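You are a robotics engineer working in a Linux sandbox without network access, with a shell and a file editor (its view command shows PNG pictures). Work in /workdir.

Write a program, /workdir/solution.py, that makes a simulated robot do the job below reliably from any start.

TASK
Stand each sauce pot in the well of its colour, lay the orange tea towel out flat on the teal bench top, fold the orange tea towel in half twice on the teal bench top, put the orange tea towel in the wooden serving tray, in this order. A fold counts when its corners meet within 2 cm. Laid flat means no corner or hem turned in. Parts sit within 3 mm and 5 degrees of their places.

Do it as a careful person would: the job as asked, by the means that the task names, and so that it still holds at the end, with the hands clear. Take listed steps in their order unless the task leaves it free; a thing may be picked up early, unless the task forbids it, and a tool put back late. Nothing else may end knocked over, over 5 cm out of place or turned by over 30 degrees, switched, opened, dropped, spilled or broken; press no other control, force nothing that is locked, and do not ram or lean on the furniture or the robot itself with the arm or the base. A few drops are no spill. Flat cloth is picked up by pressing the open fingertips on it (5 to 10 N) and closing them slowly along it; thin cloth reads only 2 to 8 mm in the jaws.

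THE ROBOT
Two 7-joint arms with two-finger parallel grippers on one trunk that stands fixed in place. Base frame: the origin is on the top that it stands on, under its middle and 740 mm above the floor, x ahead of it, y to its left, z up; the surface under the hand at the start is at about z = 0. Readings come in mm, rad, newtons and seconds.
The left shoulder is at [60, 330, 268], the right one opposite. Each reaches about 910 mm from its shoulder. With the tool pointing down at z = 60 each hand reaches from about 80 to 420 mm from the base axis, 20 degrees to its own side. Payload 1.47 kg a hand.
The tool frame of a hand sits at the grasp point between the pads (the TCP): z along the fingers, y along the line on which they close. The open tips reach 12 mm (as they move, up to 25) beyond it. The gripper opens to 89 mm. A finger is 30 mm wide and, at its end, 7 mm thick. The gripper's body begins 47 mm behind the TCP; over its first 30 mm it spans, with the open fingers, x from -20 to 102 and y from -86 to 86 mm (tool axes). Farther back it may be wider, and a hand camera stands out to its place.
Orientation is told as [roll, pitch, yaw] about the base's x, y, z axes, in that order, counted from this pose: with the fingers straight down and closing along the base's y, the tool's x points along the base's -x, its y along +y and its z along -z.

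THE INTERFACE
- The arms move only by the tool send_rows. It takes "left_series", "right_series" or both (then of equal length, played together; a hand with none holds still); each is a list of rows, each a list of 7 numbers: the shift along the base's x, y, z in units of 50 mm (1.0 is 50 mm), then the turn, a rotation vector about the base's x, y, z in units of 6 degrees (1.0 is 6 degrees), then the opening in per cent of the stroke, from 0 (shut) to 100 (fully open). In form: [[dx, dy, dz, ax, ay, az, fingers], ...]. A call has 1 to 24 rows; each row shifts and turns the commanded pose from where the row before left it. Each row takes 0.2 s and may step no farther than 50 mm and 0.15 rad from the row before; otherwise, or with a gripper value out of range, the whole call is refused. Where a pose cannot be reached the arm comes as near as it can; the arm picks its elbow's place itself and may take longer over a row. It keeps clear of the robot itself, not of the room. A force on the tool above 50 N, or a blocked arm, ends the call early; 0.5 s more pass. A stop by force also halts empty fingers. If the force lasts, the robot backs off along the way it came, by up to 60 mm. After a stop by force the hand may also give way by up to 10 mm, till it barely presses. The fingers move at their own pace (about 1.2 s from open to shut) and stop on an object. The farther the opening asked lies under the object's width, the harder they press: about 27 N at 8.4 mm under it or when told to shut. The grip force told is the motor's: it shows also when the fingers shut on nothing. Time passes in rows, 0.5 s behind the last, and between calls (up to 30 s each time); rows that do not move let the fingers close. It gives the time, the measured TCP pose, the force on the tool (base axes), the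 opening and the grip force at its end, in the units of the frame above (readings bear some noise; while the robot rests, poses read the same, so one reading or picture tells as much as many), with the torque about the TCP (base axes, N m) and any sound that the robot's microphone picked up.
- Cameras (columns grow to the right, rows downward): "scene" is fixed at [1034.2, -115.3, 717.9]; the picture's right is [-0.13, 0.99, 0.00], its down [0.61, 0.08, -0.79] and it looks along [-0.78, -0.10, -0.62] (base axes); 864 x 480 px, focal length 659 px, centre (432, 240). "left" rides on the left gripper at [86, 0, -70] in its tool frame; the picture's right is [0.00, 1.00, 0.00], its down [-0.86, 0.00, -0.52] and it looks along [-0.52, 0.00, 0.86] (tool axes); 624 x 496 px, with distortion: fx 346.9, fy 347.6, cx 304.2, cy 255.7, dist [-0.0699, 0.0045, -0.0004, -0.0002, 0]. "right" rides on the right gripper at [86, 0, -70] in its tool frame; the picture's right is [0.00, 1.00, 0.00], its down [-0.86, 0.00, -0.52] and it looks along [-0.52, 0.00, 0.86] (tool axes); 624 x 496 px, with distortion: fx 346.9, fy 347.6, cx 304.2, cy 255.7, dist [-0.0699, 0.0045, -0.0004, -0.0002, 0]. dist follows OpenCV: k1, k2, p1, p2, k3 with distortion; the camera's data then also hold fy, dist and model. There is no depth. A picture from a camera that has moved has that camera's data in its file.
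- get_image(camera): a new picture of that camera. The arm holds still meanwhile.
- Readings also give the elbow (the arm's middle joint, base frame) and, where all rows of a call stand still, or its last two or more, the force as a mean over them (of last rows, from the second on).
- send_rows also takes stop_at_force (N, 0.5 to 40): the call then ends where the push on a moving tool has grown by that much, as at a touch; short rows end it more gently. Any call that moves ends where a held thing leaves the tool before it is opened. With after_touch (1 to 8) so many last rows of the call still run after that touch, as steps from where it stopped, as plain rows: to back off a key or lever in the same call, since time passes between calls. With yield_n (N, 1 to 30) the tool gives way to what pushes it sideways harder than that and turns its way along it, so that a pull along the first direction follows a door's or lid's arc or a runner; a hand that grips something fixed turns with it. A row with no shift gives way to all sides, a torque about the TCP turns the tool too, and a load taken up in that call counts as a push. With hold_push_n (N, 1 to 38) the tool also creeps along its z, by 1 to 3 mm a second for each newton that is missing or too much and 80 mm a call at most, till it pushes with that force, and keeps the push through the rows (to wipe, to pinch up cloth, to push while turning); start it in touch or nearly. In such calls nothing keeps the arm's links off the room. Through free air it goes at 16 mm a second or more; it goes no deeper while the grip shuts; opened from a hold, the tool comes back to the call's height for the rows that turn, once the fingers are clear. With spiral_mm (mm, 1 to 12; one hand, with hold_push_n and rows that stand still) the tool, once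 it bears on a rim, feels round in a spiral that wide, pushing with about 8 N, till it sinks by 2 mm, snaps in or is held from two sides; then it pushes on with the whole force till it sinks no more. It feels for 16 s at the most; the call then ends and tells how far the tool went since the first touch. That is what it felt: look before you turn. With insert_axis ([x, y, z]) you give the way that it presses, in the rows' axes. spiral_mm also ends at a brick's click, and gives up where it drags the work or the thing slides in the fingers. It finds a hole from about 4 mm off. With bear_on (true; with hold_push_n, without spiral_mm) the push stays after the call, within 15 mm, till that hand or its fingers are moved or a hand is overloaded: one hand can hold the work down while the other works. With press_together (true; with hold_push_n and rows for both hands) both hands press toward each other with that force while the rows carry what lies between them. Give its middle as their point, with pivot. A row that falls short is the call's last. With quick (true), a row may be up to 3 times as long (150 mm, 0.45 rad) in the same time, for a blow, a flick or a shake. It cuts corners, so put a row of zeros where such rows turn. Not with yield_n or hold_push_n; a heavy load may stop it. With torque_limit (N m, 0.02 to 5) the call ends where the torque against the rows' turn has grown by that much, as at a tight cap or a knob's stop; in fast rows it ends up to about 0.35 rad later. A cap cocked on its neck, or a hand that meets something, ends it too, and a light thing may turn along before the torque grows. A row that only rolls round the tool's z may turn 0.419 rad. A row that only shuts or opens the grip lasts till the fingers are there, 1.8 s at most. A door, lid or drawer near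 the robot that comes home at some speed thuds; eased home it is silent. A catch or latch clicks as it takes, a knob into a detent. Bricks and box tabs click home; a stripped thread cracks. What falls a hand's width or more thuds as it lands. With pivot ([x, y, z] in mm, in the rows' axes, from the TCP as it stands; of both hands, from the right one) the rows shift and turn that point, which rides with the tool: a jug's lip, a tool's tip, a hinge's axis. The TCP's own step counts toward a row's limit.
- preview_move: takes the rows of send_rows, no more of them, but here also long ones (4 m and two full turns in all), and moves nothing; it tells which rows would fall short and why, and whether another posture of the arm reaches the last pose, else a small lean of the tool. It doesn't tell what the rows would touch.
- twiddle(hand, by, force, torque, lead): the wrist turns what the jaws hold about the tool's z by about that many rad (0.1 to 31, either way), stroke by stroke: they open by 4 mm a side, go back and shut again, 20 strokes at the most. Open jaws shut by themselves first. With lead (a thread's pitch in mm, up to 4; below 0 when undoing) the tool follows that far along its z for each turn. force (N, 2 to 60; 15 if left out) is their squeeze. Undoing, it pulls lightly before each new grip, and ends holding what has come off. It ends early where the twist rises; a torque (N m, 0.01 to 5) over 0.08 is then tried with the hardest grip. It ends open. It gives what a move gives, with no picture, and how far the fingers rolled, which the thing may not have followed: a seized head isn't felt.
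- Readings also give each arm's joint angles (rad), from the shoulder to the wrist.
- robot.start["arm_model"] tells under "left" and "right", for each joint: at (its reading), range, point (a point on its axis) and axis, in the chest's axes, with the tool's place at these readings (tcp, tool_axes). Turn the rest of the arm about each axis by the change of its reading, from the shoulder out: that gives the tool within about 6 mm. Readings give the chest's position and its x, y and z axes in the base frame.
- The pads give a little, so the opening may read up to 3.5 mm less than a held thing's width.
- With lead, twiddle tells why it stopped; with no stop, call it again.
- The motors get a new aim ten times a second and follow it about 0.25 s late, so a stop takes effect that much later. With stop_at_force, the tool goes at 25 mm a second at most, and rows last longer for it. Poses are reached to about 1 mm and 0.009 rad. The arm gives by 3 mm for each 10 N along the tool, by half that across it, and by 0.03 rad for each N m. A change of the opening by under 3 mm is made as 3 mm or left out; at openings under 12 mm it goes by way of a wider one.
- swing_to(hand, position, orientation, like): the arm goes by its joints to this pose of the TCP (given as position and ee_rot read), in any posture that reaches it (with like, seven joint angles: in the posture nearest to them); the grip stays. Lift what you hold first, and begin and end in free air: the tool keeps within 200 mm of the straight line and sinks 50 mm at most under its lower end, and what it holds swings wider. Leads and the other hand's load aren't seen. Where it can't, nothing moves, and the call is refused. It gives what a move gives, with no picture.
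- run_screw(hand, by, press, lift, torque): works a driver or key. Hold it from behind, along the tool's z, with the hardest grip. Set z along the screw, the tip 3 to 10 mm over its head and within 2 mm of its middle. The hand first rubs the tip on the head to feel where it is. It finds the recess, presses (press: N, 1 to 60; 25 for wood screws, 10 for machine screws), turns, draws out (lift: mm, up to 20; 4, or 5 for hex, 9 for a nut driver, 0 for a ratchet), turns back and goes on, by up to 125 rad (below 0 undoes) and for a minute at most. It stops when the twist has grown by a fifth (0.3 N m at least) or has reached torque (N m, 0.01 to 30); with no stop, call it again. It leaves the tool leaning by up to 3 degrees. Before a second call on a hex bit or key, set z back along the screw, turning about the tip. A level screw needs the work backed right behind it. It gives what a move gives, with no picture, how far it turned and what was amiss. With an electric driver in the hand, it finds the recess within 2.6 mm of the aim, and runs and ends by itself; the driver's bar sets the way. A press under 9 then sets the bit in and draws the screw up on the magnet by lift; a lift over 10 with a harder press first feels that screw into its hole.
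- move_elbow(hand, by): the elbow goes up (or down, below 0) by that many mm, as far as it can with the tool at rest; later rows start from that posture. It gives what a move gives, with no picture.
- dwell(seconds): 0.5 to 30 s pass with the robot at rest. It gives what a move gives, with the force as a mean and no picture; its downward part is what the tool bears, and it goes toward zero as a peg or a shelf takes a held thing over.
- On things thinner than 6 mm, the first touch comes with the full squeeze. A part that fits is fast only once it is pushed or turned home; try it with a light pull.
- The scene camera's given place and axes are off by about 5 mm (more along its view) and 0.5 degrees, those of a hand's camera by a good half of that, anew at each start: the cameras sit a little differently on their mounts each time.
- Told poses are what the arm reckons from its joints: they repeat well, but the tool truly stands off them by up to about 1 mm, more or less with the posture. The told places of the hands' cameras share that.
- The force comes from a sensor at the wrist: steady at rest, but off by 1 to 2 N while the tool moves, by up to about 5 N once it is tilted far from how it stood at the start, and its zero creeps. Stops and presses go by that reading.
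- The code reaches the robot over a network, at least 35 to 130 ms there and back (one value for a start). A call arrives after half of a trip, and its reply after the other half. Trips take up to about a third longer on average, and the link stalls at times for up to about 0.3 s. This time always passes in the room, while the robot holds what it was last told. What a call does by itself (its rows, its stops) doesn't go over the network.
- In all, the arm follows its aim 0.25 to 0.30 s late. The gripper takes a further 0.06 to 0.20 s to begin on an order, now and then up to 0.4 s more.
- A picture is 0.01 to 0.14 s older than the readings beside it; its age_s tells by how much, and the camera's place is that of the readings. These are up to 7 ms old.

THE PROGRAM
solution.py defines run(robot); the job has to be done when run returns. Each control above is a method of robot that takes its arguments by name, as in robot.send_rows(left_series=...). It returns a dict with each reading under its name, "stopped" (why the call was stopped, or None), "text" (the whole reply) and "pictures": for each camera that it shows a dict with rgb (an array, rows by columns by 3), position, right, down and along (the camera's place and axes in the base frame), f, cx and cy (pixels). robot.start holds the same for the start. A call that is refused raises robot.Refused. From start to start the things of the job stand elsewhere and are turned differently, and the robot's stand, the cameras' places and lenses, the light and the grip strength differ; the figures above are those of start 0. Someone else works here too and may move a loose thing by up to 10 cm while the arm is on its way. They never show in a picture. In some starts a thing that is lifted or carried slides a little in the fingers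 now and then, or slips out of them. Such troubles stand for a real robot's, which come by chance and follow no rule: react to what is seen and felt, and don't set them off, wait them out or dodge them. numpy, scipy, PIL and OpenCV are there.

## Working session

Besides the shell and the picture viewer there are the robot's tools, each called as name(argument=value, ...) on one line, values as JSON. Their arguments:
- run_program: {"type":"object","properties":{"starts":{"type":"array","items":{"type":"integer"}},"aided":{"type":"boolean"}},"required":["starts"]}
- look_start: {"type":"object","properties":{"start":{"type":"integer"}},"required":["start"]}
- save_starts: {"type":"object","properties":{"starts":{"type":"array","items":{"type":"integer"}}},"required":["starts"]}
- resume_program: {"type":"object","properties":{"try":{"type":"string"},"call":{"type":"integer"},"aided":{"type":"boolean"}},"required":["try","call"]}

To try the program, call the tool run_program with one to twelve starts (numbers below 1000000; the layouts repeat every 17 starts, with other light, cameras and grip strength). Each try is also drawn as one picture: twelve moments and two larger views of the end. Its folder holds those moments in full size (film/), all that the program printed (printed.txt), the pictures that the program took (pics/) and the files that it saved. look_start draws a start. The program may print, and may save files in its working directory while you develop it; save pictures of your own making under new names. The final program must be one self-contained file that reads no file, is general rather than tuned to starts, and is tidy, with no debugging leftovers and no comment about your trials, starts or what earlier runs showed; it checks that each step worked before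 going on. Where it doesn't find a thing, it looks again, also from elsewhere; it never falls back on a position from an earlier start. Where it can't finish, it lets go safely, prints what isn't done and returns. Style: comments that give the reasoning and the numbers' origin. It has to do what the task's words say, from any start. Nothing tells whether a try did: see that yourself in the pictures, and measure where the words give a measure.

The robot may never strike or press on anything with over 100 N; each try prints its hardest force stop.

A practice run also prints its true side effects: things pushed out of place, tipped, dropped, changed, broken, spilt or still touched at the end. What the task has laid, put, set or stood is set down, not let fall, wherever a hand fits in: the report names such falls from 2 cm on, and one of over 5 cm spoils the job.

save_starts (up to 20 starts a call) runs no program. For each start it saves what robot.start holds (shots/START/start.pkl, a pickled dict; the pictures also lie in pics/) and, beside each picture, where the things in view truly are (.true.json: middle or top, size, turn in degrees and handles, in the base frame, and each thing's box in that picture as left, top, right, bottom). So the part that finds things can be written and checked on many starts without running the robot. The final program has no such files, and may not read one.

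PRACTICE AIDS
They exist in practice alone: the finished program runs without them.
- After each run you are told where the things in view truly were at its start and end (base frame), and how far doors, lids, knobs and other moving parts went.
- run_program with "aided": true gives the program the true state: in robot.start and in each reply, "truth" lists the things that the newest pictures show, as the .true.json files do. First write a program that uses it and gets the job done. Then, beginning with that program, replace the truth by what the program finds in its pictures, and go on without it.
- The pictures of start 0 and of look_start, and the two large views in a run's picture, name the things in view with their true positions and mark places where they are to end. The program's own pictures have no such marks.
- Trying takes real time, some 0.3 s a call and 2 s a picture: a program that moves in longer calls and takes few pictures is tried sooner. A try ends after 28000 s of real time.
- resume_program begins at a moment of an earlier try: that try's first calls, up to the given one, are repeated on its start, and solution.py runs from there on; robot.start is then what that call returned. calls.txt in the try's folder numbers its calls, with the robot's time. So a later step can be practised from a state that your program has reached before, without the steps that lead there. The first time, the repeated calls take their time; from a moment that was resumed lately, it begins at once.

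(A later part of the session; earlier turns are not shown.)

View /workdir/v/a.png

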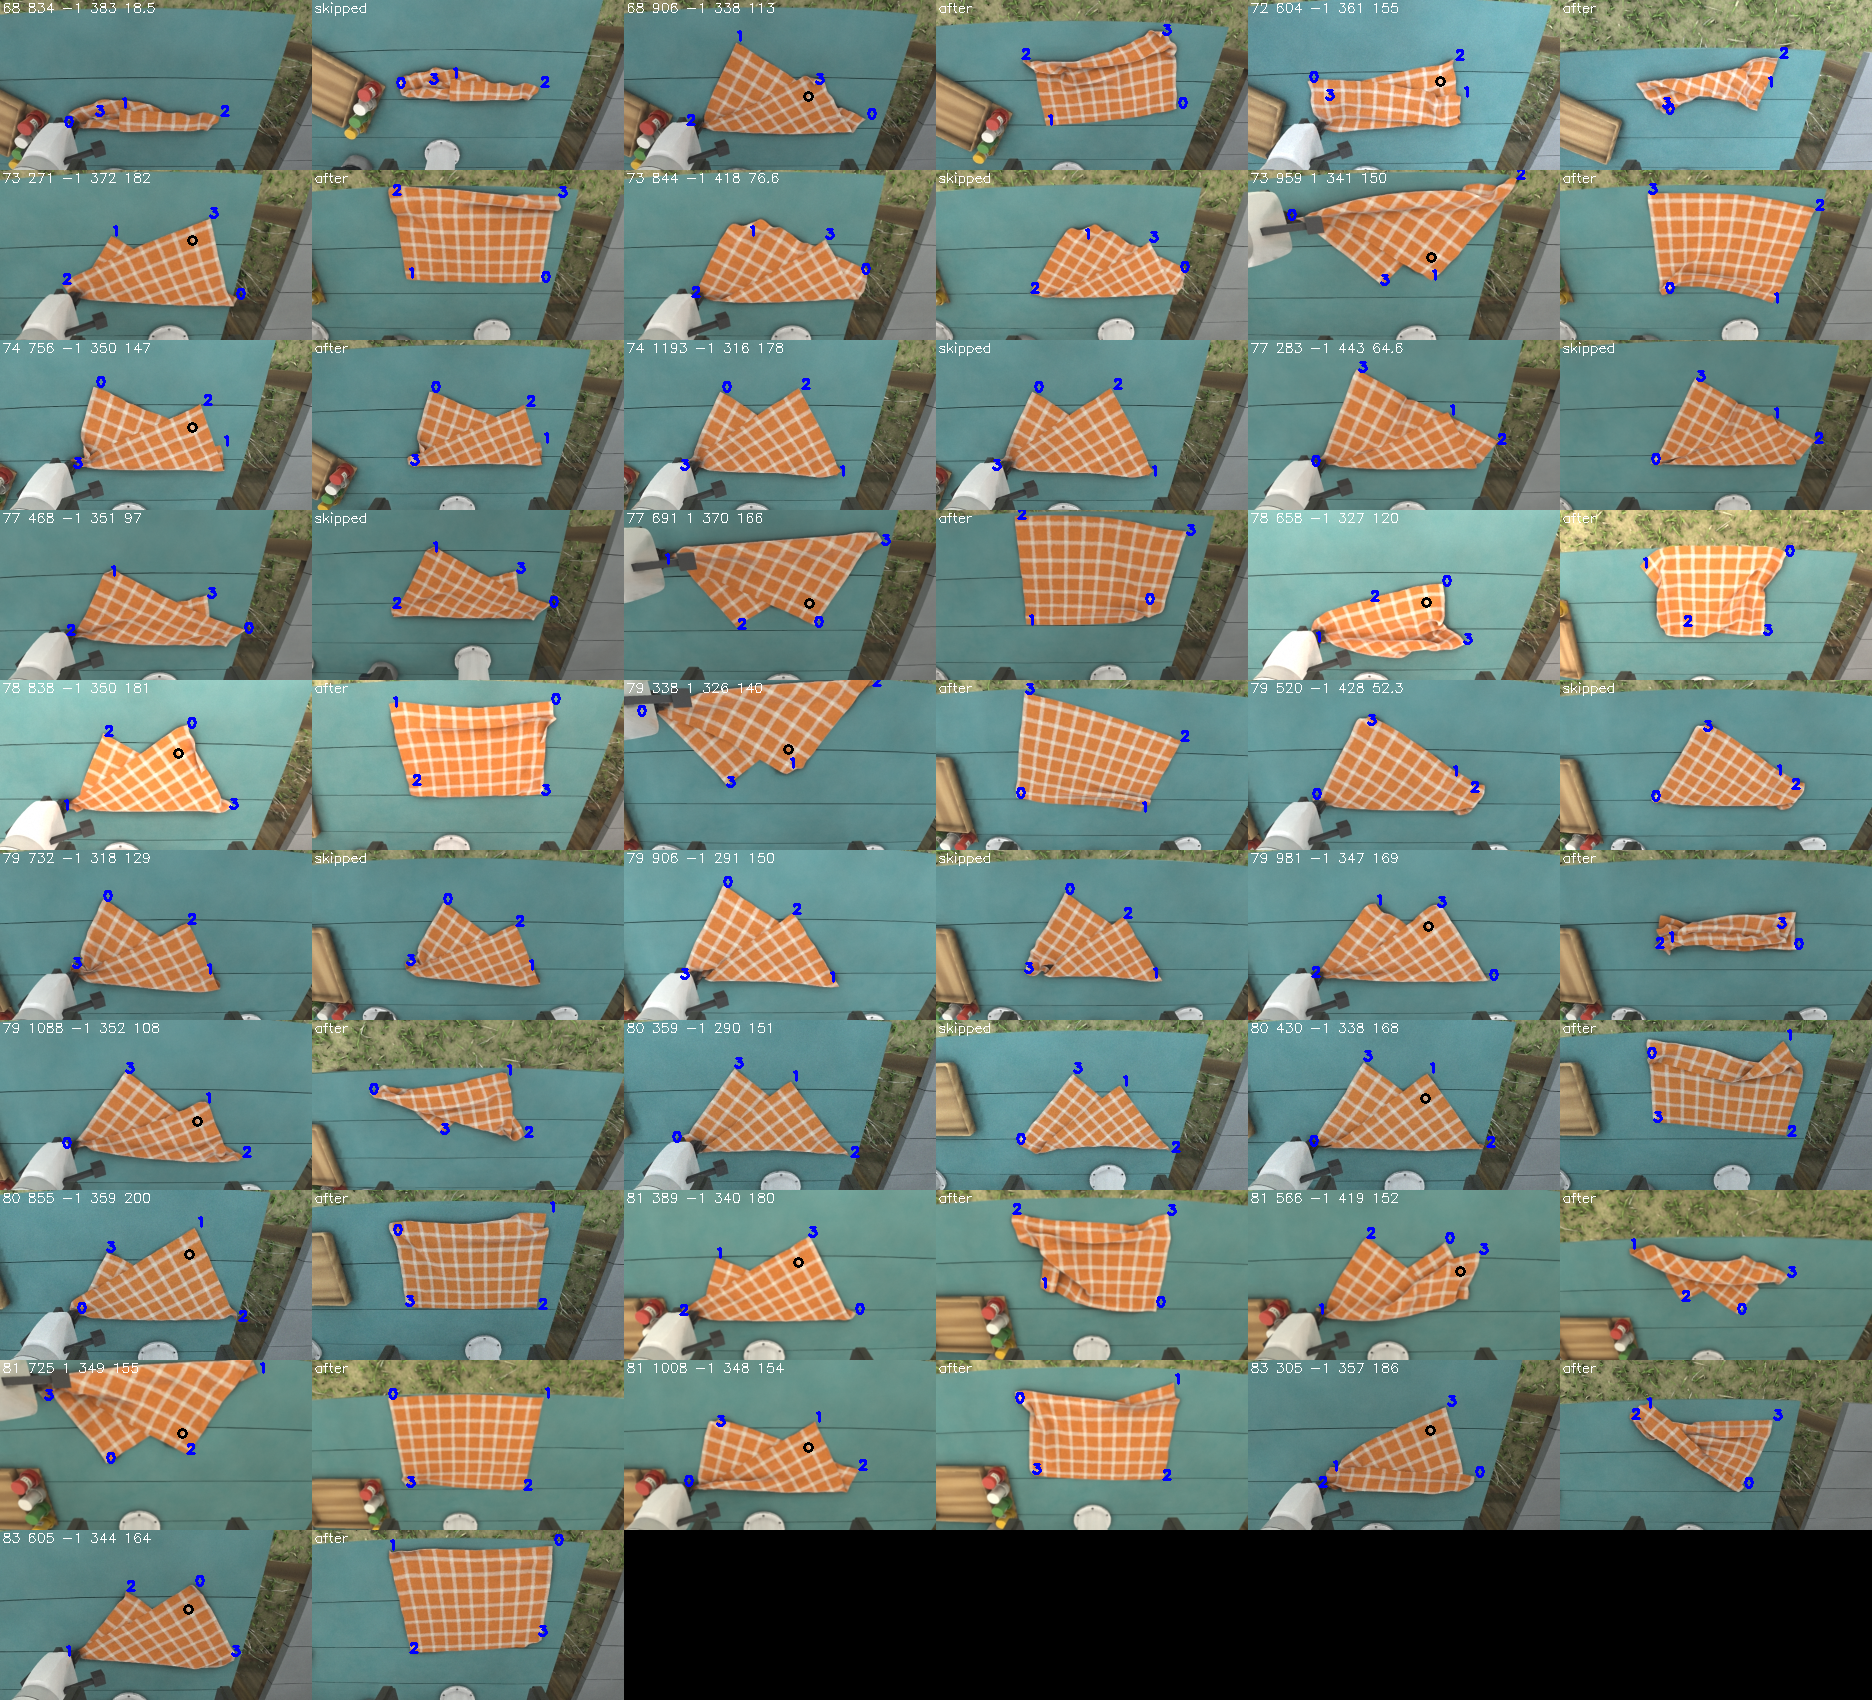

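```bash
cd /workdir; python3 dev/pv3.py v/a.png 6 1.7 0.925 'TIDY|FLATTEN' 074_start68 074_start72 074_start77 074_start80 074_start81 074_start83
```

```text
(no output)
```

View /workdir/v/a.png

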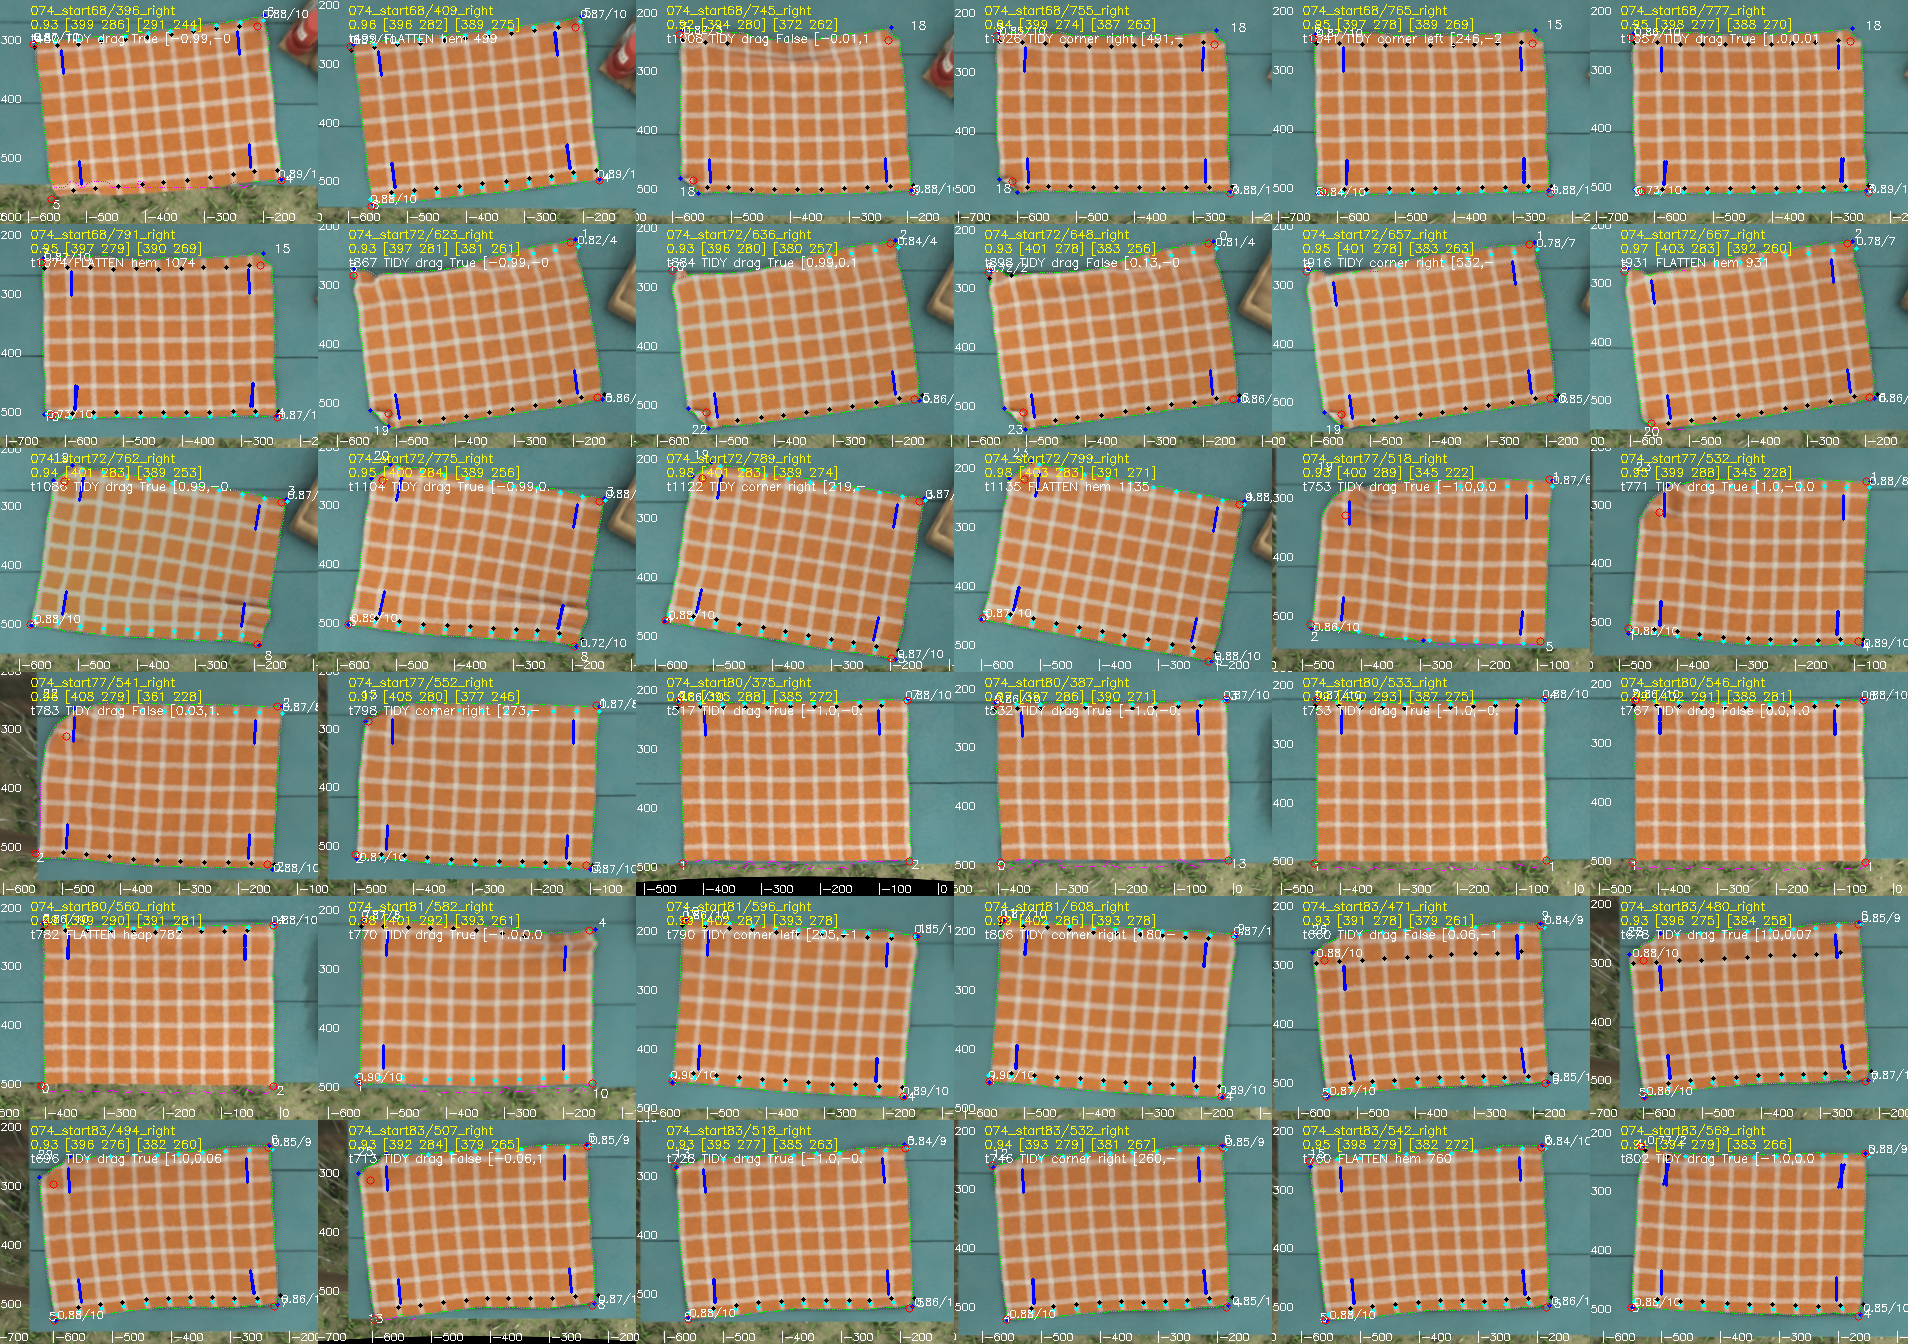

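```bash
cd /workdir; sed -n 60,530p dev/p3_pots.py
```

```text
            tray = None if bench is None else find_tray(views, bench)
            if tray is None:
                continue
            # This search is good to 8 mm; a closer measure within that still holds.
            if self.tray is None or np.abs(tray.footprint - self.tray.footprint).max() > 12:
                self.set_tray(tray)
            self.bench = bench
            self.heap = find_heap(views, bench, self.tray)
            self.note_pots(views)
            if self.heap and len(self.pots) == len(COLOURS):
                break
        LOG("survey", self.now["time"], self.bench, tray and (tray.middle, tray.yaw), self.heap, list(self.pots.items()))
        if tray is None:
            raise GiveUp("the tray was not found")

    def bench_places(self, step):
        places = Grid(self.bench.min(axis=0), self.bench.max(axis=0), step).xy.reshape(-1, 2)
        return places[depth_in(self.bench, places) > 0]

    def note_pots(self, views):
        places = self.bench_places(4.0)
        in_tray = depth_in(self.tray.footprint, places) > 0
        for colour in COLOURS:
            if self.well_colours and self.stands(colour):
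                continue
            self.pots.pop(colour, None)
            for region, foot in ((places[~in_tray], 0.0), (places[in_tray], FLOOR_Z)):
                found = [f for f in (find_pot(v, colour, region, foot) for v in views) if f[0] > SURE]
                if found and colour not in self.pots:
                    best = max(found, key=lambda f: f[0])[1]
                    self.pots[colour] = np.median([p for _, p in found if dist(p, best) < 20], axis=0), foot
            if self.well_colours and colour not in self.pots:
                grid = Grid(self.bench.min(axis=0), self.bench.max(axis=0), 4.0)
                patch = ndimage.uniform_filter(grid.share(views, colour, POT_RADIUS) * self.only_pot(colour, grid.xy), 7)
                if patch.max() > 0.25:
                    self.note_pot(colour, grid.place(np.unravel_index(patch.argmax(), patch.shape)))
                    self.doubted.add(colour)

    def note_pot(self, colour, place):
        self.pots[colour] = place, FLOOR_Z * (depth_in(self.tray.footprint, place) > 0)

    def only_pot(self, colour, places):
        """Where this colour can only be its pot's: off its well, the other pots' labels and
        the robot's white feet."""
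        posts = self.posts((colour, "towel"))
        posts = np.r_[posts[posts[:, 3] == 0, :3], [(*self.wells[colour], RIM_RADIUS + 2)]]
        aside = np.linalg.norm(places[..., None, :] - posts[:, :2], axis=-1) - posts[:, 2]
        return (aside.min(axis=-1) > 4) & (depth_in(self.bench, places) > 0)

    def shape_in(self, view, colour):
        return view and pot_shape(view, colour, *self.pots[colour], lambda places: self.only_pot(colour, places))

    def inspect(self, colour):
        """Looks straight down on a pot till two looks agree, since it may still be rolling.
        Returns the direction of its lid if it lies, else None."""
        for hand in sorted(HANDS, key=lambda h: abs(dist(self.pots[colour][0], self.shoulder[h][:2]) - 330)):
            for _ in range(4):
                old = self.pots[colour][0]
                shape = self.shape_in(self.look_at(hand, at(old, POT_RADIUS), 220, leans=(-18, 0, -40, 20)), colour)
                LOG("inspect", colour, hand, old, shape, TRUE(self, colour), self.now["time"])
                if not shape:
                    break
                self.note_pot(colour, shape[0])
                if dist(shape[0], old) < 3:
                    return shape[1]
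        return None

    def sightings(self, hand, target, find):
        """What `find` makes of up to three close pictures, the hand turned three ways."""
        sides = [(-80, -55, -110), (0, 25, -25), (80, 55, 110)]
        if self.twist(hand, self.pose(hand)) > 0:
            sides.reverse()
        views = (self.look_at(hand, target, 235, twists) for twists in sides)
        found = [(view, find(view)) for view in views if view is not None]
        return [(view, places) for view, places in found if places is not None]

    def calibrate_on_wells(self, hand):
        """Finds this hand's camera mount, and with it the wells to half a millimetre."""
        def rims(view):
            places, scores = find_rims(view, self.tray)
            return places if scores.min() > 0.05 else None

        seen = self.sightings(hand, at(self.tray.wells.mean(axis=0), RIM_Z), rims)
        if len(seen) < 2:
            return False
        mount, x, misfit = fit_mount(seen, RIM_Z, lambda x: Tray(x[:2], x[2]).wells,
                                     np.r_[self.tray.middle, self.tray.yaw])
        LOG("mount wells", hand, len(seen), mount, misfit)
        if misfit > 1.5:
            return False
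        self.mount[hand], self.tray = mount, Tray(x[:2], x[2])
        votes = sum(rim_votes(*sighting) for sighting in seen)
        self.well_colours = [COLOURS[k] for k in optimize.linear_sum_assignment(-votes)[1]]
        return True

    def calibrate_on_pot(self, hand, colour):
        old, foot = self.pots[colour]

        def lid(view):
            score, place = find_pot(view, colour, square(old, 20), foot)
            return place[None] if score > SURE else None

        seen = self.sightings(hand, at(old, foot + POT_HEIGHT), lid)
        if len(seen) < 2:
            return False
        mount, place, misfit = fit_mount(seen, foot + POT_HEIGHT, lambda x: x[None], old)
        LOG("mount pot", hand, len(seen), mount, misfit)
        if misfit > 1.5:
            return False
        self.mount[hand], self.pots[colour] = mount, (place, foot)
        return True

    def calibrate(self):
        """The wells are the best marks; a hand that is too far from them uses a pot."""
        first = self.nearer_hand(self.tray.wells.mean(axis=0))
        for _ in range(3):
            if self.calibrate_on_wells(first):
                break
            self.survey()
        else:
            raise GiveUp("the wells were not found")
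        hand = other(first)
        foot = self.shoulder[hand][:2]
        if dist(self.tray.wells.mean(axis=0), foot) > 620 or not self.calibrate_on_wells(hand):
            handy = sorted(self.pots, key=lambda c: abs(dist(self.pots[c][0], foot) - 380))
            any(self.calibrate_on_pot(hand, colour) for colour in handy[:2])


# ------------------------------------------------------------------ the pots

POT_GAP, RELEASE_GAP = 56.0, 45.0   # 10 mm a side to take a pot, 5 mm to let it go
GRASP_Z = 46.0                      # the pads' middle over the pot's foot: above the tray's wall


def pot_pose(place, foot, yaw, lean):
    """The hand round a pot; the pads' middle lies 10 mm beyond the TCP. The hand leans
    only about the line on which it closes, so the pads stay upright."""
    pose = Pose(np.zeros(3), yaw, (lean, 0))
    return pose.to(at(place, foot + GRASP_Z) - 10 * pose.axes[:, 2])


def lying_pose(place, foot, lid, turn, lean):
    """The hand round a lying pot, turned so far from its lid's direction: across it at the
    same spot as on a standing one, or over its ends. With the pads' middle 23 mm up,
    the tips' corners stay 3 mm off the bench."""
    pose = Pose(np.zeros(3), lid + turn, (lean, 0))
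    along = 0.0 if turn % 180 else GRASP_Z - POT_HEIGHT / 2
    return pose.to(at(place + along * direction(lid), foot + 23) - 10 * pose.axes[:, 2])


def pot_points(lean):
    """The foot of a held pot, in the tool frame."""
    pose = pot_pose(np.zeros(2), 0.0, 0.0, lean)
    return (at(POT_RADIUS * direction(np.arange(0.0, 360.0, 45.0)), 0.0) - pose.p) @ pose.axes


class PotJob(Survey):
    """Stands the pots in their wells."""

    def __init__(self, robot):
        super().__init__(robot)
        self.failed = []   # (colour, hand, lean) with which the arm did not get through
        self.relayed = set()

    def strain(self, hand, colour, pose, gap):
        """The cost of having the hand round the pot in this pose; infinite if it cannot be."""
        above = self.approach(pose)
        if not (self.in_reach(hand, pose) and self.in_reach(hand, above)):
            return np.inf
        room = min(self.clearance(p, gap, (colour, "towel")) for p in (pose, pose.toward(above, 0.5), above))
        # The robot lets a hand near the other arm's foot or behind the mast only in some postures.
        cramped = (max(0.0, 200 - dist(pose.p[:2], self.shoulder[other(hand)][:2]))
                   + max(0.0, 130 - pose.p[0]) * (pose.p[1] * self.shoulder[hand][1] < 0)) / 12
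        return abs(self.twist(hand, pose)) / 60 + 25 / min(room, 25) + cramped if room > 3 else np.inf

    def holds(self, hand, colour, place, foot, lean, gap):
        """The best ways, with their costs, to have the hand round the pot standing at this place."""
        poses = [pot_pose(place, foot, self.bearing(hand, place) + 180 + twist, lean) for twist in range(-150, 151, 10)]
        options = sorted(((self.strain(hand, colour, pose, gap), pose) for pose in poses), key=lambda o: o[0])
        return [option for option in options[:8:3] if option[0] < np.inf]

    @staticmethod
    def approach(pose):
        return pose.moved(-75 * pose.axes[:, 2])

    def plan(self, colour, place, foot, most=np.inf):
        """Finds a hand and its poses to take the pot from where it stands to the place, at a
        cost of no more than `most`."""
        plans = []
        for hand, lean in itertools.product(HANDS, (0, 15, -15, 30, -30, 42, -42)):
            takes = self.holds(hand, colour, *self.pots[colour], lean, POT_GAP)
            sets = self.holds(hand, colour, place, foot, lean, RELEASE_GAP) if takes else []
            cost = abs(lean) / 8 + 10 * self.failed.count((colour, hand, lean))
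            plans += [(cost + a + b + max(self.stretch(hand, p) for p in (take, put)) / 300, hand, take, put)
                      for a, take in takes for b, put in sets]
        for cost, hand, take, put in sorted(plans, key=lambda p: p[0])[:40]:
            if (cost <= most and self.clear_route(hand, self.pose(hand), self.approach(take), POT_GAP, self.load[hand])
                    and self.clear_route(hand, take.moved(25 * UP), put.moved(30 * UP), 35,
                                         pot_points(take.lean[0]), (colour,))):
                return hand, take, put
        return None

    def free_spots(self, colour, hand):
        """Some spots for a pot, on its way to its well, where this hand has room all round."""
        start, well = self.pots[colour][0], self.wells[colour]
        spots = [p for p in self.bench_places(30.0)
                 if 270 < dist(p, self.shoulder[hand][:2]) < 540 and dist(p, start) > 60 and p[0] > 170
                 and depth_in(self.bench, p) > 70 and self.room_at(at(p, 10)[None], (colour,)) > 55]
        return sorted(spots, key=lambda p: dist(p, start) + 0.5 * dist(p, well))[:80:8]

    def relay_plan(self, colour):
        """Where no one grip serves both ends well, the pot first goes to a free spot from which
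        the hand nearer the well can take it with any lean."""
        for spot in self.free_spots(colour, self.nearer_hand(self.wells[colour])):
            plan = self.plan(colour, spot, 0.0)
            if plan:
                return plan
        return None

    def raising_plan(self, colour, lid):
        """A lying pot is taken with the fingers leaning toward its foot, and a quarter turn
        about the line on which they close stands it up. The camera allows 42 degrees of
        lean its way and the box on the hand's back 65. Where there is no room for such a
        grip, the pot is first laid on a free spot, its lid toward the shoulder."""
        raising = [(0, -50, 40), (180, 25, -65), (180, 34, -56)]
        shifting = [(turn, lean, None) for lean in (0, -15, 15, -30, 30) for turn in (0, 180, 90, 270)]
        hands = sorted(HANDS, key=lambda h: dist(self.pots[colour][0], self.shoulder[h][:2]))
        for (turn, lean, raised), hand in itertools.product(raising + shifting, hands):
            take, gap = lying_pose(*self.pots[colour], lid, turn, lean), 80.0 if turn % 180 else POT_GAP
            if (colour, hand, lean) in self.failed or self.strain(hand, colour, take, gap) > 12:
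                continue
            for spot in self.free_spots(colour, hand):
                if raised:
                    puts = self.holds(hand, colour, spot, 0.0, raised, RELEASE_GAP)
                else:
                    poses = [lying_pose(spot, 0.0, self.bearing(hand, spot) + 180 + k, turn, lean) for k in (0, 45, -45)]
                    puts = [(self.strain(hand, colour, pose, gap), pose) for pose in poses]
                for cost, put in puts:
                    if cost < 4 and self.clearance(put, gap) > 10:
                        return hand, take, put, gap
        raise GiveUp("no way was found to stand the %s pot up" % colour)

    def has_pot(self, hand):
        """Gripped across or by its ends; the pads give a little."""
        return self.gap[hand] == 0 and min(abs(self.opening(hand) + 1 - w) for w in (2 * POT_RADIUS, POT_HEIGHT)) < 4.5

    def fail(self, colour, hand, pose):
        self.failed.append((colour, hand, pose.lean[0]))
        self.doubted.add(colour)

    def hover(self, colour, hand, take, gap):
        """Takes the open hand to just before the pot. Returns a picture from there, since
        the pot may have been moved meanwhile, or None."""
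        self.park(other(hand))
        self.gap[hand] = gap
        if self.travel(hand, self.approach(take)):
            return self.look(hand)
        self.fail(colour, hand, take)
        self.park(hand)
        return None

    def grasp(self, colour, hand, take, **options):
        """Grips the pot from there and lifts it a little; tells whether the hand has it."""
        gap, way = self.gap[hand], [take.moved(-45 * take.axes[:, 2]), take]
        known = self.pots.pop(colour)
        self.prepare(hand, way + [take.moved(75 * UP)])
        if not self.reaches({hand: way}):
            self.pots[colour] = known
            self.failed.append((colour, hand, take.lean[0]))
            return False
        if not self.move({hand: way}, 25.0, **options):
            self.settle(hand, take)
            self.grip({hand: 0.0})
            if self.has_pot(hand):
                self.move({hand: take.moved(25 * UP)}, 25.0)
                return True
        self.fail(colour, hand, take)
        self.let_go(hand, gap)
        return False

    def take_pot(self, colour, hand, take):
        """Returns the pose in which the standing pot was gripped, or None."""
        view = self.hover(colour, hand, take, POT_GAP)
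        if view is None:
            return None
        old, foot = self.pots[colour]
        # Before an arm's white foot, only the sides of the white pot stand out.
        for span, enough in ((130, SURE), (8, 0.25)):
            score, place = find_pot(view, colour, square(old, span), foot)
            LOG("take", colour, hand, score, place, old, TRUE(self, colour))
            if score > enough:
                break
        else:
            self.fail(colour, hand, take)
            del self.pots[colour]
            return None
        self.pots[colour] = place, foot
        take = pot_pose(place, foot, take.yaw, take.lean[0])
        if dist(place, old) > 15:
            self.doubted.add(colour)
        elif self.grasp(colour, hand, take):
            self.load[hand] = pot_points(take.lean[0])
            return take
        return None

    def raise_pot(self, colour, lid):
        hand, take, put, gap = self.raising_plan(colour, lid)
        LOG("raise", colour, hand, take.p, take.yaw, take.lean[0], put.p, put.yaw, put.lean[0], gap, self.now["time"])
        view = self.hover(colour, hand, take, gap)
        shape = self.shape_in(view, colour)
        if view is None or shape and dist(shape[0], self.pots[colour][0]) > 8:
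            return
        if self.grasp(colour, hand, take, stop_at_force=15.0):
            self.move({hand: take.moved(70 * UP)}, 25.0)
            self.load[hand] = pot_points(put.lean[0]) if put.lean[0] != take.lean[0] else self.load[hand]
            if self.set_down(colour, hand, put, gap):
                self.failed.clear()
            else:
                self.give_back(colour, hand, take, gap)

    def let_go(self, hand, gap=RELEASE_GAP):
        self.grip({hand: gap})
        self.load[hand] = np.zeros((0, 3))
        back = self.approach(self.pose(hand))
        if self.move({hand: back}, 30.0) or self.off(hand, back) > 15:
            self.rise(hand)

    def carry(self, hand, goal):
        return self.travel(hand, goal, 35.0) and self.has_pot(hand)

    def lower(self, hand, goal):
        """Lowers the held pot till it bears; tells how far above the goal the hand is then.
        Brushing a well's wall stays under 10 N."""
        self.move({hand: goal.moved(-1.5 * UP)}, 5.0, stop_at_force=10.0)
        LOG("lowered", self.pose(hand).p - goal.p, self.force(hand), bool(self.now["stopped"]))
        return self.pose(hand).p[2] - goal.p[2]

    def set_down(self, colour, hand, put, gap=RELEASE_GAP):
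        """Sets the held pot on the bench or on the tray's floor and lets it go; tells
        whether it got there."""
        if not self.carry(hand, put.moved(20 * UP)):
            return False
        self.lower(hand, put)
        self.note_pot(colour, (put.p + 10 * put.axes[:, 2])[:2])
        self.let_go(hand, gap)
        return True

    def give_back(self, colour, hand, origin, gap=RELEASE_GAP):
        """After a carry that failed: the way was blocked, the tray has moved or the pot has
        slipped out. If the hand still has it, it goes back to where it was taken."""
        self.fail(colour, hand, origin)
        if not (self.has_pot(hand) and self.set_down(colour, hand, origin, gap)):
            if self.has_pot(hand):
                raise GiveUp("the arm is held up with the %s pot" % colour)
            self.let_go(hand)
        self.survey()

    def sight_well(self, colour, hand, put):
        """Holds the pot so that the camera sees the well just past it, 12 degrees off the
        fingers' direction. Returns the well's place and how far the pot has slid, or None."""
        well = self.wells[colour]
        hovers = []
        for turn, depth, aside in itertools.product((0, 45, -45, 90, -90), (190.0, 225.0, 260.0), (0.21, 0.1)):
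            hover = Pose(put.p, put.yaw + turn, put.lean)
            hover = hover.to(at(well, RIM_Z) - hover.axes @ (86 - aside * depth, 0, depth - 70))
            if hover.p[2] > 138 and self.in_reach(hand, hover):
                hovers.append(hover)
        for hover in hovers[:10:3]:
            if self.carry(hand, hover):
                break
            if not self.has_pot(hand):
                return None
        else:
            LOG("no hover")
            return (well, 0.0) if self.carry(hand, put.moved(70 * UP)) else None
        view, pose = self.look(hand), self.pose(hand)
        rim, score = climb(lambda p: rim_score(view, p), well, 9.0)
        pads = pose.p + 10 * pose.axes[:, 2]
        drop = pot_drop(view, pads[:2], pads[2] - GRASP_Z)
        LOG("rim", colour, rim - well, score, rim_votes(view, rim[None])[0], "drop", drop, pads - (0, 0, 16), TRUE(self, colour))
        if score < 0.05 or COLOURS[rim_votes(view, rim[None]).argmax()] != colour:
            return None
        self.set_tray(Tray(self.tray.middle + rim - well, self.tray.yaw))
        return rim, drop

    def insert(self, colour, hand, put):
        """Takes the held pot into its well; tells whether it stands there."""
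        for _ in range(3):
            sighted = self.sight_well(colour, hand, put)
            if sighted is None:
                return False
            well, drop = sighted
            goal = pot_pose(well, FLOOR_Z, put.yaw, put.lean[0])
            over = goal.moved((24 + drop) * UP)
            way = [goal.moved((70 + drop) * UP), over]
            self.prepare(hand, way + [goal, self.approach(goal)])
            if not self.reaches({hand: way + [goal]}) or self.move({hand: way}, 25.0):
                return False
            self.settle(hand, over)
            # The well is 18 mm deep, so a pot that bears within 8 mm of the floor is in it.
            # One that has slid down in the fingers bears sooner: there the wall is felt for.
            seated = self.lower(hand, goal) <= 8
            if not seated and self.has_pot(hand):
                self.send({hand: [[0.0] * 7] * 4}, hold_push_n=8.0, spiral_mm=5.0, insert_axis=[0, 0, -1])
                high = self.pose(hand).p[2] - goal.p[2]
                seated = high <= 8 or high - drop <= 8 and "two sides" in self.now["text"]
                LOG("spiral", high, self.now["text"][:200])
            if seated and self.has_pot(hand):
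                self.let_go(hand)
                self.pots[colour] = well, FLOOR_Z
                return True
            self.move({hand: self.pose(hand).moved(70 * UP)}, 25.0)
        return False

    def move_pot(self, colour):
        """One step toward the well: upright, to a spot from where it can be reached, or into it."""
        lid = self.inspect(colour) if colour in self.doubted else None
        if lid is not None:
            self.raise_pot(colour, lid)
            return
        # An easy move costs 3 to 8. One that strains the arm is tried only after a relay.
        plan = self.plan(colour, self.wells[colour], FLOOR_Z, np.inf if colour in self.relayed else 10.0)
        relay = None if plan else self.relay_plan(colour)
        plan = None if relay else plan or self.plan(colour, self.wells[colour], FLOOR_Z)
        if not (plan or relay):
            raise GiveUp("no way was found to reach the %s pot" % colour)
        hand, take, put = plan or relay
        if relay:
            self.relayed.add(colour)
        LOG("plan" if plan else "relay", colour, hand, take.p, take.yaw, take.lean[0], put.p, put.yaw, self.now["time"])
        origin = self.take_pot(colour, hand, take)
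        if origin and not (self.insert if plan else self.set_down)(colour, hand, put):
            self.give_back(colour, hand, origin)

    def check_pots(self):
        """Whether the four lids show in a row at the wells' pitch, which also tells where the
        tray is now. If they do not, even after a survey, the strays are forgotten."""
        for again in (False, True):
            if again:
                self.survey()
            row_middle = self.tray.wells.mean(axis=0)
            view = self.look_at(self.nearer_hand(row_middle), at(row_middle, FLOOR_Z + POT_HEIGHT), 260 + 40 * again)
            found = {c: find_pot(view, c, square(well, 22), FLOOR_Z) for c, well in self.wells.items() if view}
            LOG("check", [(score, place is not None and place - self.wells[c]) for c, (score, place) in found.items()])
            places = {c: place for c, (score, place) in found.items() if score > 0.5}
            if len(places) == len(COLOURS):
                tray = tray_from_rims(np.array(list(places.values())))
                if max(map(dist, tray.wells, places.values())) < 4:
                    self.set_tray(tray)
                    return True
        for colour, well in self.wells.items():
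            if colour not in places or dist(places[colour], well) > 10:
                del self.pots[colour]
        return False

    def stand_pots(self):
        for _ in range(30):   # eight moves at the most if all goes well
            if all(map(self.stands, COLOURS)) and self.check_pots():
                return
            if len(self.pots) < len(COLOURS):
                self.survey()
            todo = [c for c in self.pots if not self.stands(c)]
            if todo:
                # A pot that may have toppled is in the others' way. A well near an arm's foot
                # needs a leaning hand, so it is filled while its neighbours are empty.
                self.move_pot(min(todo, key=lambda c: (c not in self.doubted, min(dist(self.wells[c], s[:2]) for s in self.shoulder.values()))))
            elif len(self.pots) < len(COLOURS):
                break
        raise GiveUp("not in their wells: " + ", ".join(c for c in COLOURS if not self.stands(c)))
```

```bash
cd /workdir; cut -c1-230 runs/074_start69/log.txt | grep -v swivel | tail -32; echo; cut -c1-330 runs/074_start70/log.txt | grep -v swivel | tail -32
```

```text
rim white [2.06,0.94] 0.0998 [0.0,1.0,0.0,0.0] drop 1 [316,216,118] {[316,217,118] 0}
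lowered [0.12,-0.41,-0.1] [-1.6,-0.4,3.1] False
relay red right [149,-189,56] 238 15 [183,-126,56] 239 130
take red right 1 [142,-190] [148,-191] {[142,-191,30] 0}
lowered [-0.14,-0.02,0.14] [-1.0,0.1,4.5] False
plan red left [182,-128,56] 105 0 [405,253,62] 167 151
take red left 1 [182,-128] [182,-128] {[181,-128,30] 0}
rim red [0.75,0.28] 0.0997 [1.0,0.0,0.0,0.0] drop -2.5 [359,264,118] {[360,267,99] 10}
   OFF 131 left [409,251,95] [405,254,84] 167 [0.0,0.0]
lowered [3.0,-0.1,16.1] [0.0,0.1,-0.6] True
   STOP 135 stopped in row 4 (left hand): it sank and bears again, or is held from two sides; the commanded pose is now th
spiral -0.8 time: 179.5
left_position: [407.3, 251.7, 61.2]
left_ee_rot: [0.012, -0.002, 2.93]
left_contact_force: [-0.2, 0.0, 0.8]
left_mean force: [-1.27, -0.76, 3.86]
left_torque: [0.02, 0.03, 0.0]
left_openin
check ((1 [-1.12,-0.96]) (0.807 [4.0,16.9]) (0.963 [-1.58,-0.29]) (0.963 [-3.88,-0.42]))
survey 199 [[-120,748],[-136,732],[-144,488],[-148,108],[-140,-536],[-128,-548],[536,-544],[548,-532],[552,-504],[556,736],[544,748]] ([287,385] 287) ((402 -232 94.9 0 40) (402 -232 52.7 0 90)) ((yellow ([267,213] 6)) (green ([313
check ((0.981 [-1.46,-0.87]) (0.797 [3.5,18.5]) (0.998 [-2.42,-0.33]) (0.963 [-4.5,-0.33]))
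survey 226 [[-120,748],[-136,732],[-144,488],[-148,108],[-140,-536],[-128,-548],[536,-544],[548,-532],[552,-504],[556,736],[544,748]] ([287,385] 287) ((402 -234 96.4 0 40) (402 -234 53.5 0 90)) ((yellow ([267,213] 6)) (green ([313
plan white left [356,255,62] 176 0 [359,240,62] 163 226
take white left 0.815 [364,263] [356,255] {[355,252,37] 57}
   OFF 185 left [362,268,131] [365,263,144] 175 [-0.0,1.32]
survey 265 [[-120,748],[-136,732],[-144,488],[-148,108],[-140,-536],[-128,-548],[536,-544],[548,-532],[552,-504],[556,736],[544,748]] ([287,385] 287) ((402 -234 96.4 0 40) (402 -234 53.5 0 90)) ((yellow ([267,213] 6)) (green ([313
shape white 0.418 0.19 [345,269,29] 0.241 0.185
inspect white left [356,257] ([345,269] 29.2) {[356,253,38] 50} 276
shape white 0.417 0.164 [346,268,20] 0.275 0.12
inspect white left [345,269] ([346,268] 19.6) {[356,253,38] 50} 279
GIVEUP no way was found to stand the white pot up
done 285 28.3

   short 212 ((left [15,-228,53] 54.9 [-42.0,0.0])) left hand would fall short: row 2 (row 2: the arm would meet the robot's body; short by 14.0 mm and 0.0 rad; no clear posture reaches the last pose from here)
   short 213 ((left [328,627,380] 228 [0.0,0.0])) left hand would fall short: row 1, 2 (row 1: the arm would meet the other arm; short by 169.0 mm and 0.419 rad; another posture of the arm reaches the last pose)
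   no travel 213 left [42,-187,109] [328,627,380] 228 [0.0,0.0]
Traceback (most recent call last):
  File "solution.py", line 2823, in main
    for s in steps: s(j)
                    ~^^^
  File "solution.py", line 1655, in stand_pots
    self.move_pot(min(todo, key=lambda c: (c not in self.doubted, min(dist(self.wells[c], s[:2]) for s in self.shoulder.values()))))
    ~~~~~~~~~~~~~^^^^^^^^^^^^^^^^^^^^^^^^^^^^^^^^^^^^^^^^^^^^^^^^^^^^^^^^^^^^^^^^^^^^^^^^^^^^^^^^^^^^^^^^^^^^^^^^^^^^^^^^^^^^^^^^^^^
  File "solution.py", line 1606, in move_pot
    lid = self.inspect(colour) if colour in self.doubted else None
          ~~~~~~~~~~~~^^^^^^^^
  File "solution.py", line 1248, in inspect
    shape = self.shape_in(self.look_at(hand, at(old, POT_RADIUS), 220, leans=(-18, 0, -40, 20)), colour)
                          ~~~~~~~~~~~~^^^^^^^^^^^^^^^^^^^^^^^^^^^^^^^^^^^^^^^^^^^^^^^^^^^^^^^^^
  File "solution.py", line 1116, in look_at
    self.park(other(hand))
    ~~~~~~~~~^^^^^^^^^^^^^
  File "solution.py", line 1104, in park
    or self.pose(hand).p[2] > 220 and self.swing(hand, goal) or not self.rise(hand)):
                                                                    ~~~~~~~~~^^^^^^
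  File "solution.py", line 1094, in rise
    and self.stretch(hand, pose) < 640 and self.reaches({hand: pose}) and not self.move({hand: pose})):
                                           ~~~~~~~~~~~~^^^^^^^^^^^^^^
  File "solution.py", line 2804, in reaches
    if not r: LOG('   short', self.calls, [(h, p[-1].p, p[-1].yaw, p[-1].lean) for h, p in paths.items()], text[:260].replace('\n', ' '))
                                               ~^^^^
TypeError: 'Pose' object is not subscriptable

   short 215 ((left [328,627,380] 228 [0.0,0.0])) left hand would fall short: row 1, 2 (row 1: the arm would meet the other arm; short by 169.0 mm and 0.419 rad; another posture of the arm reaches the last pose)
   no travel 215 left [42,-187,109] [328,627,380] 228 [0.0,0.0]
```

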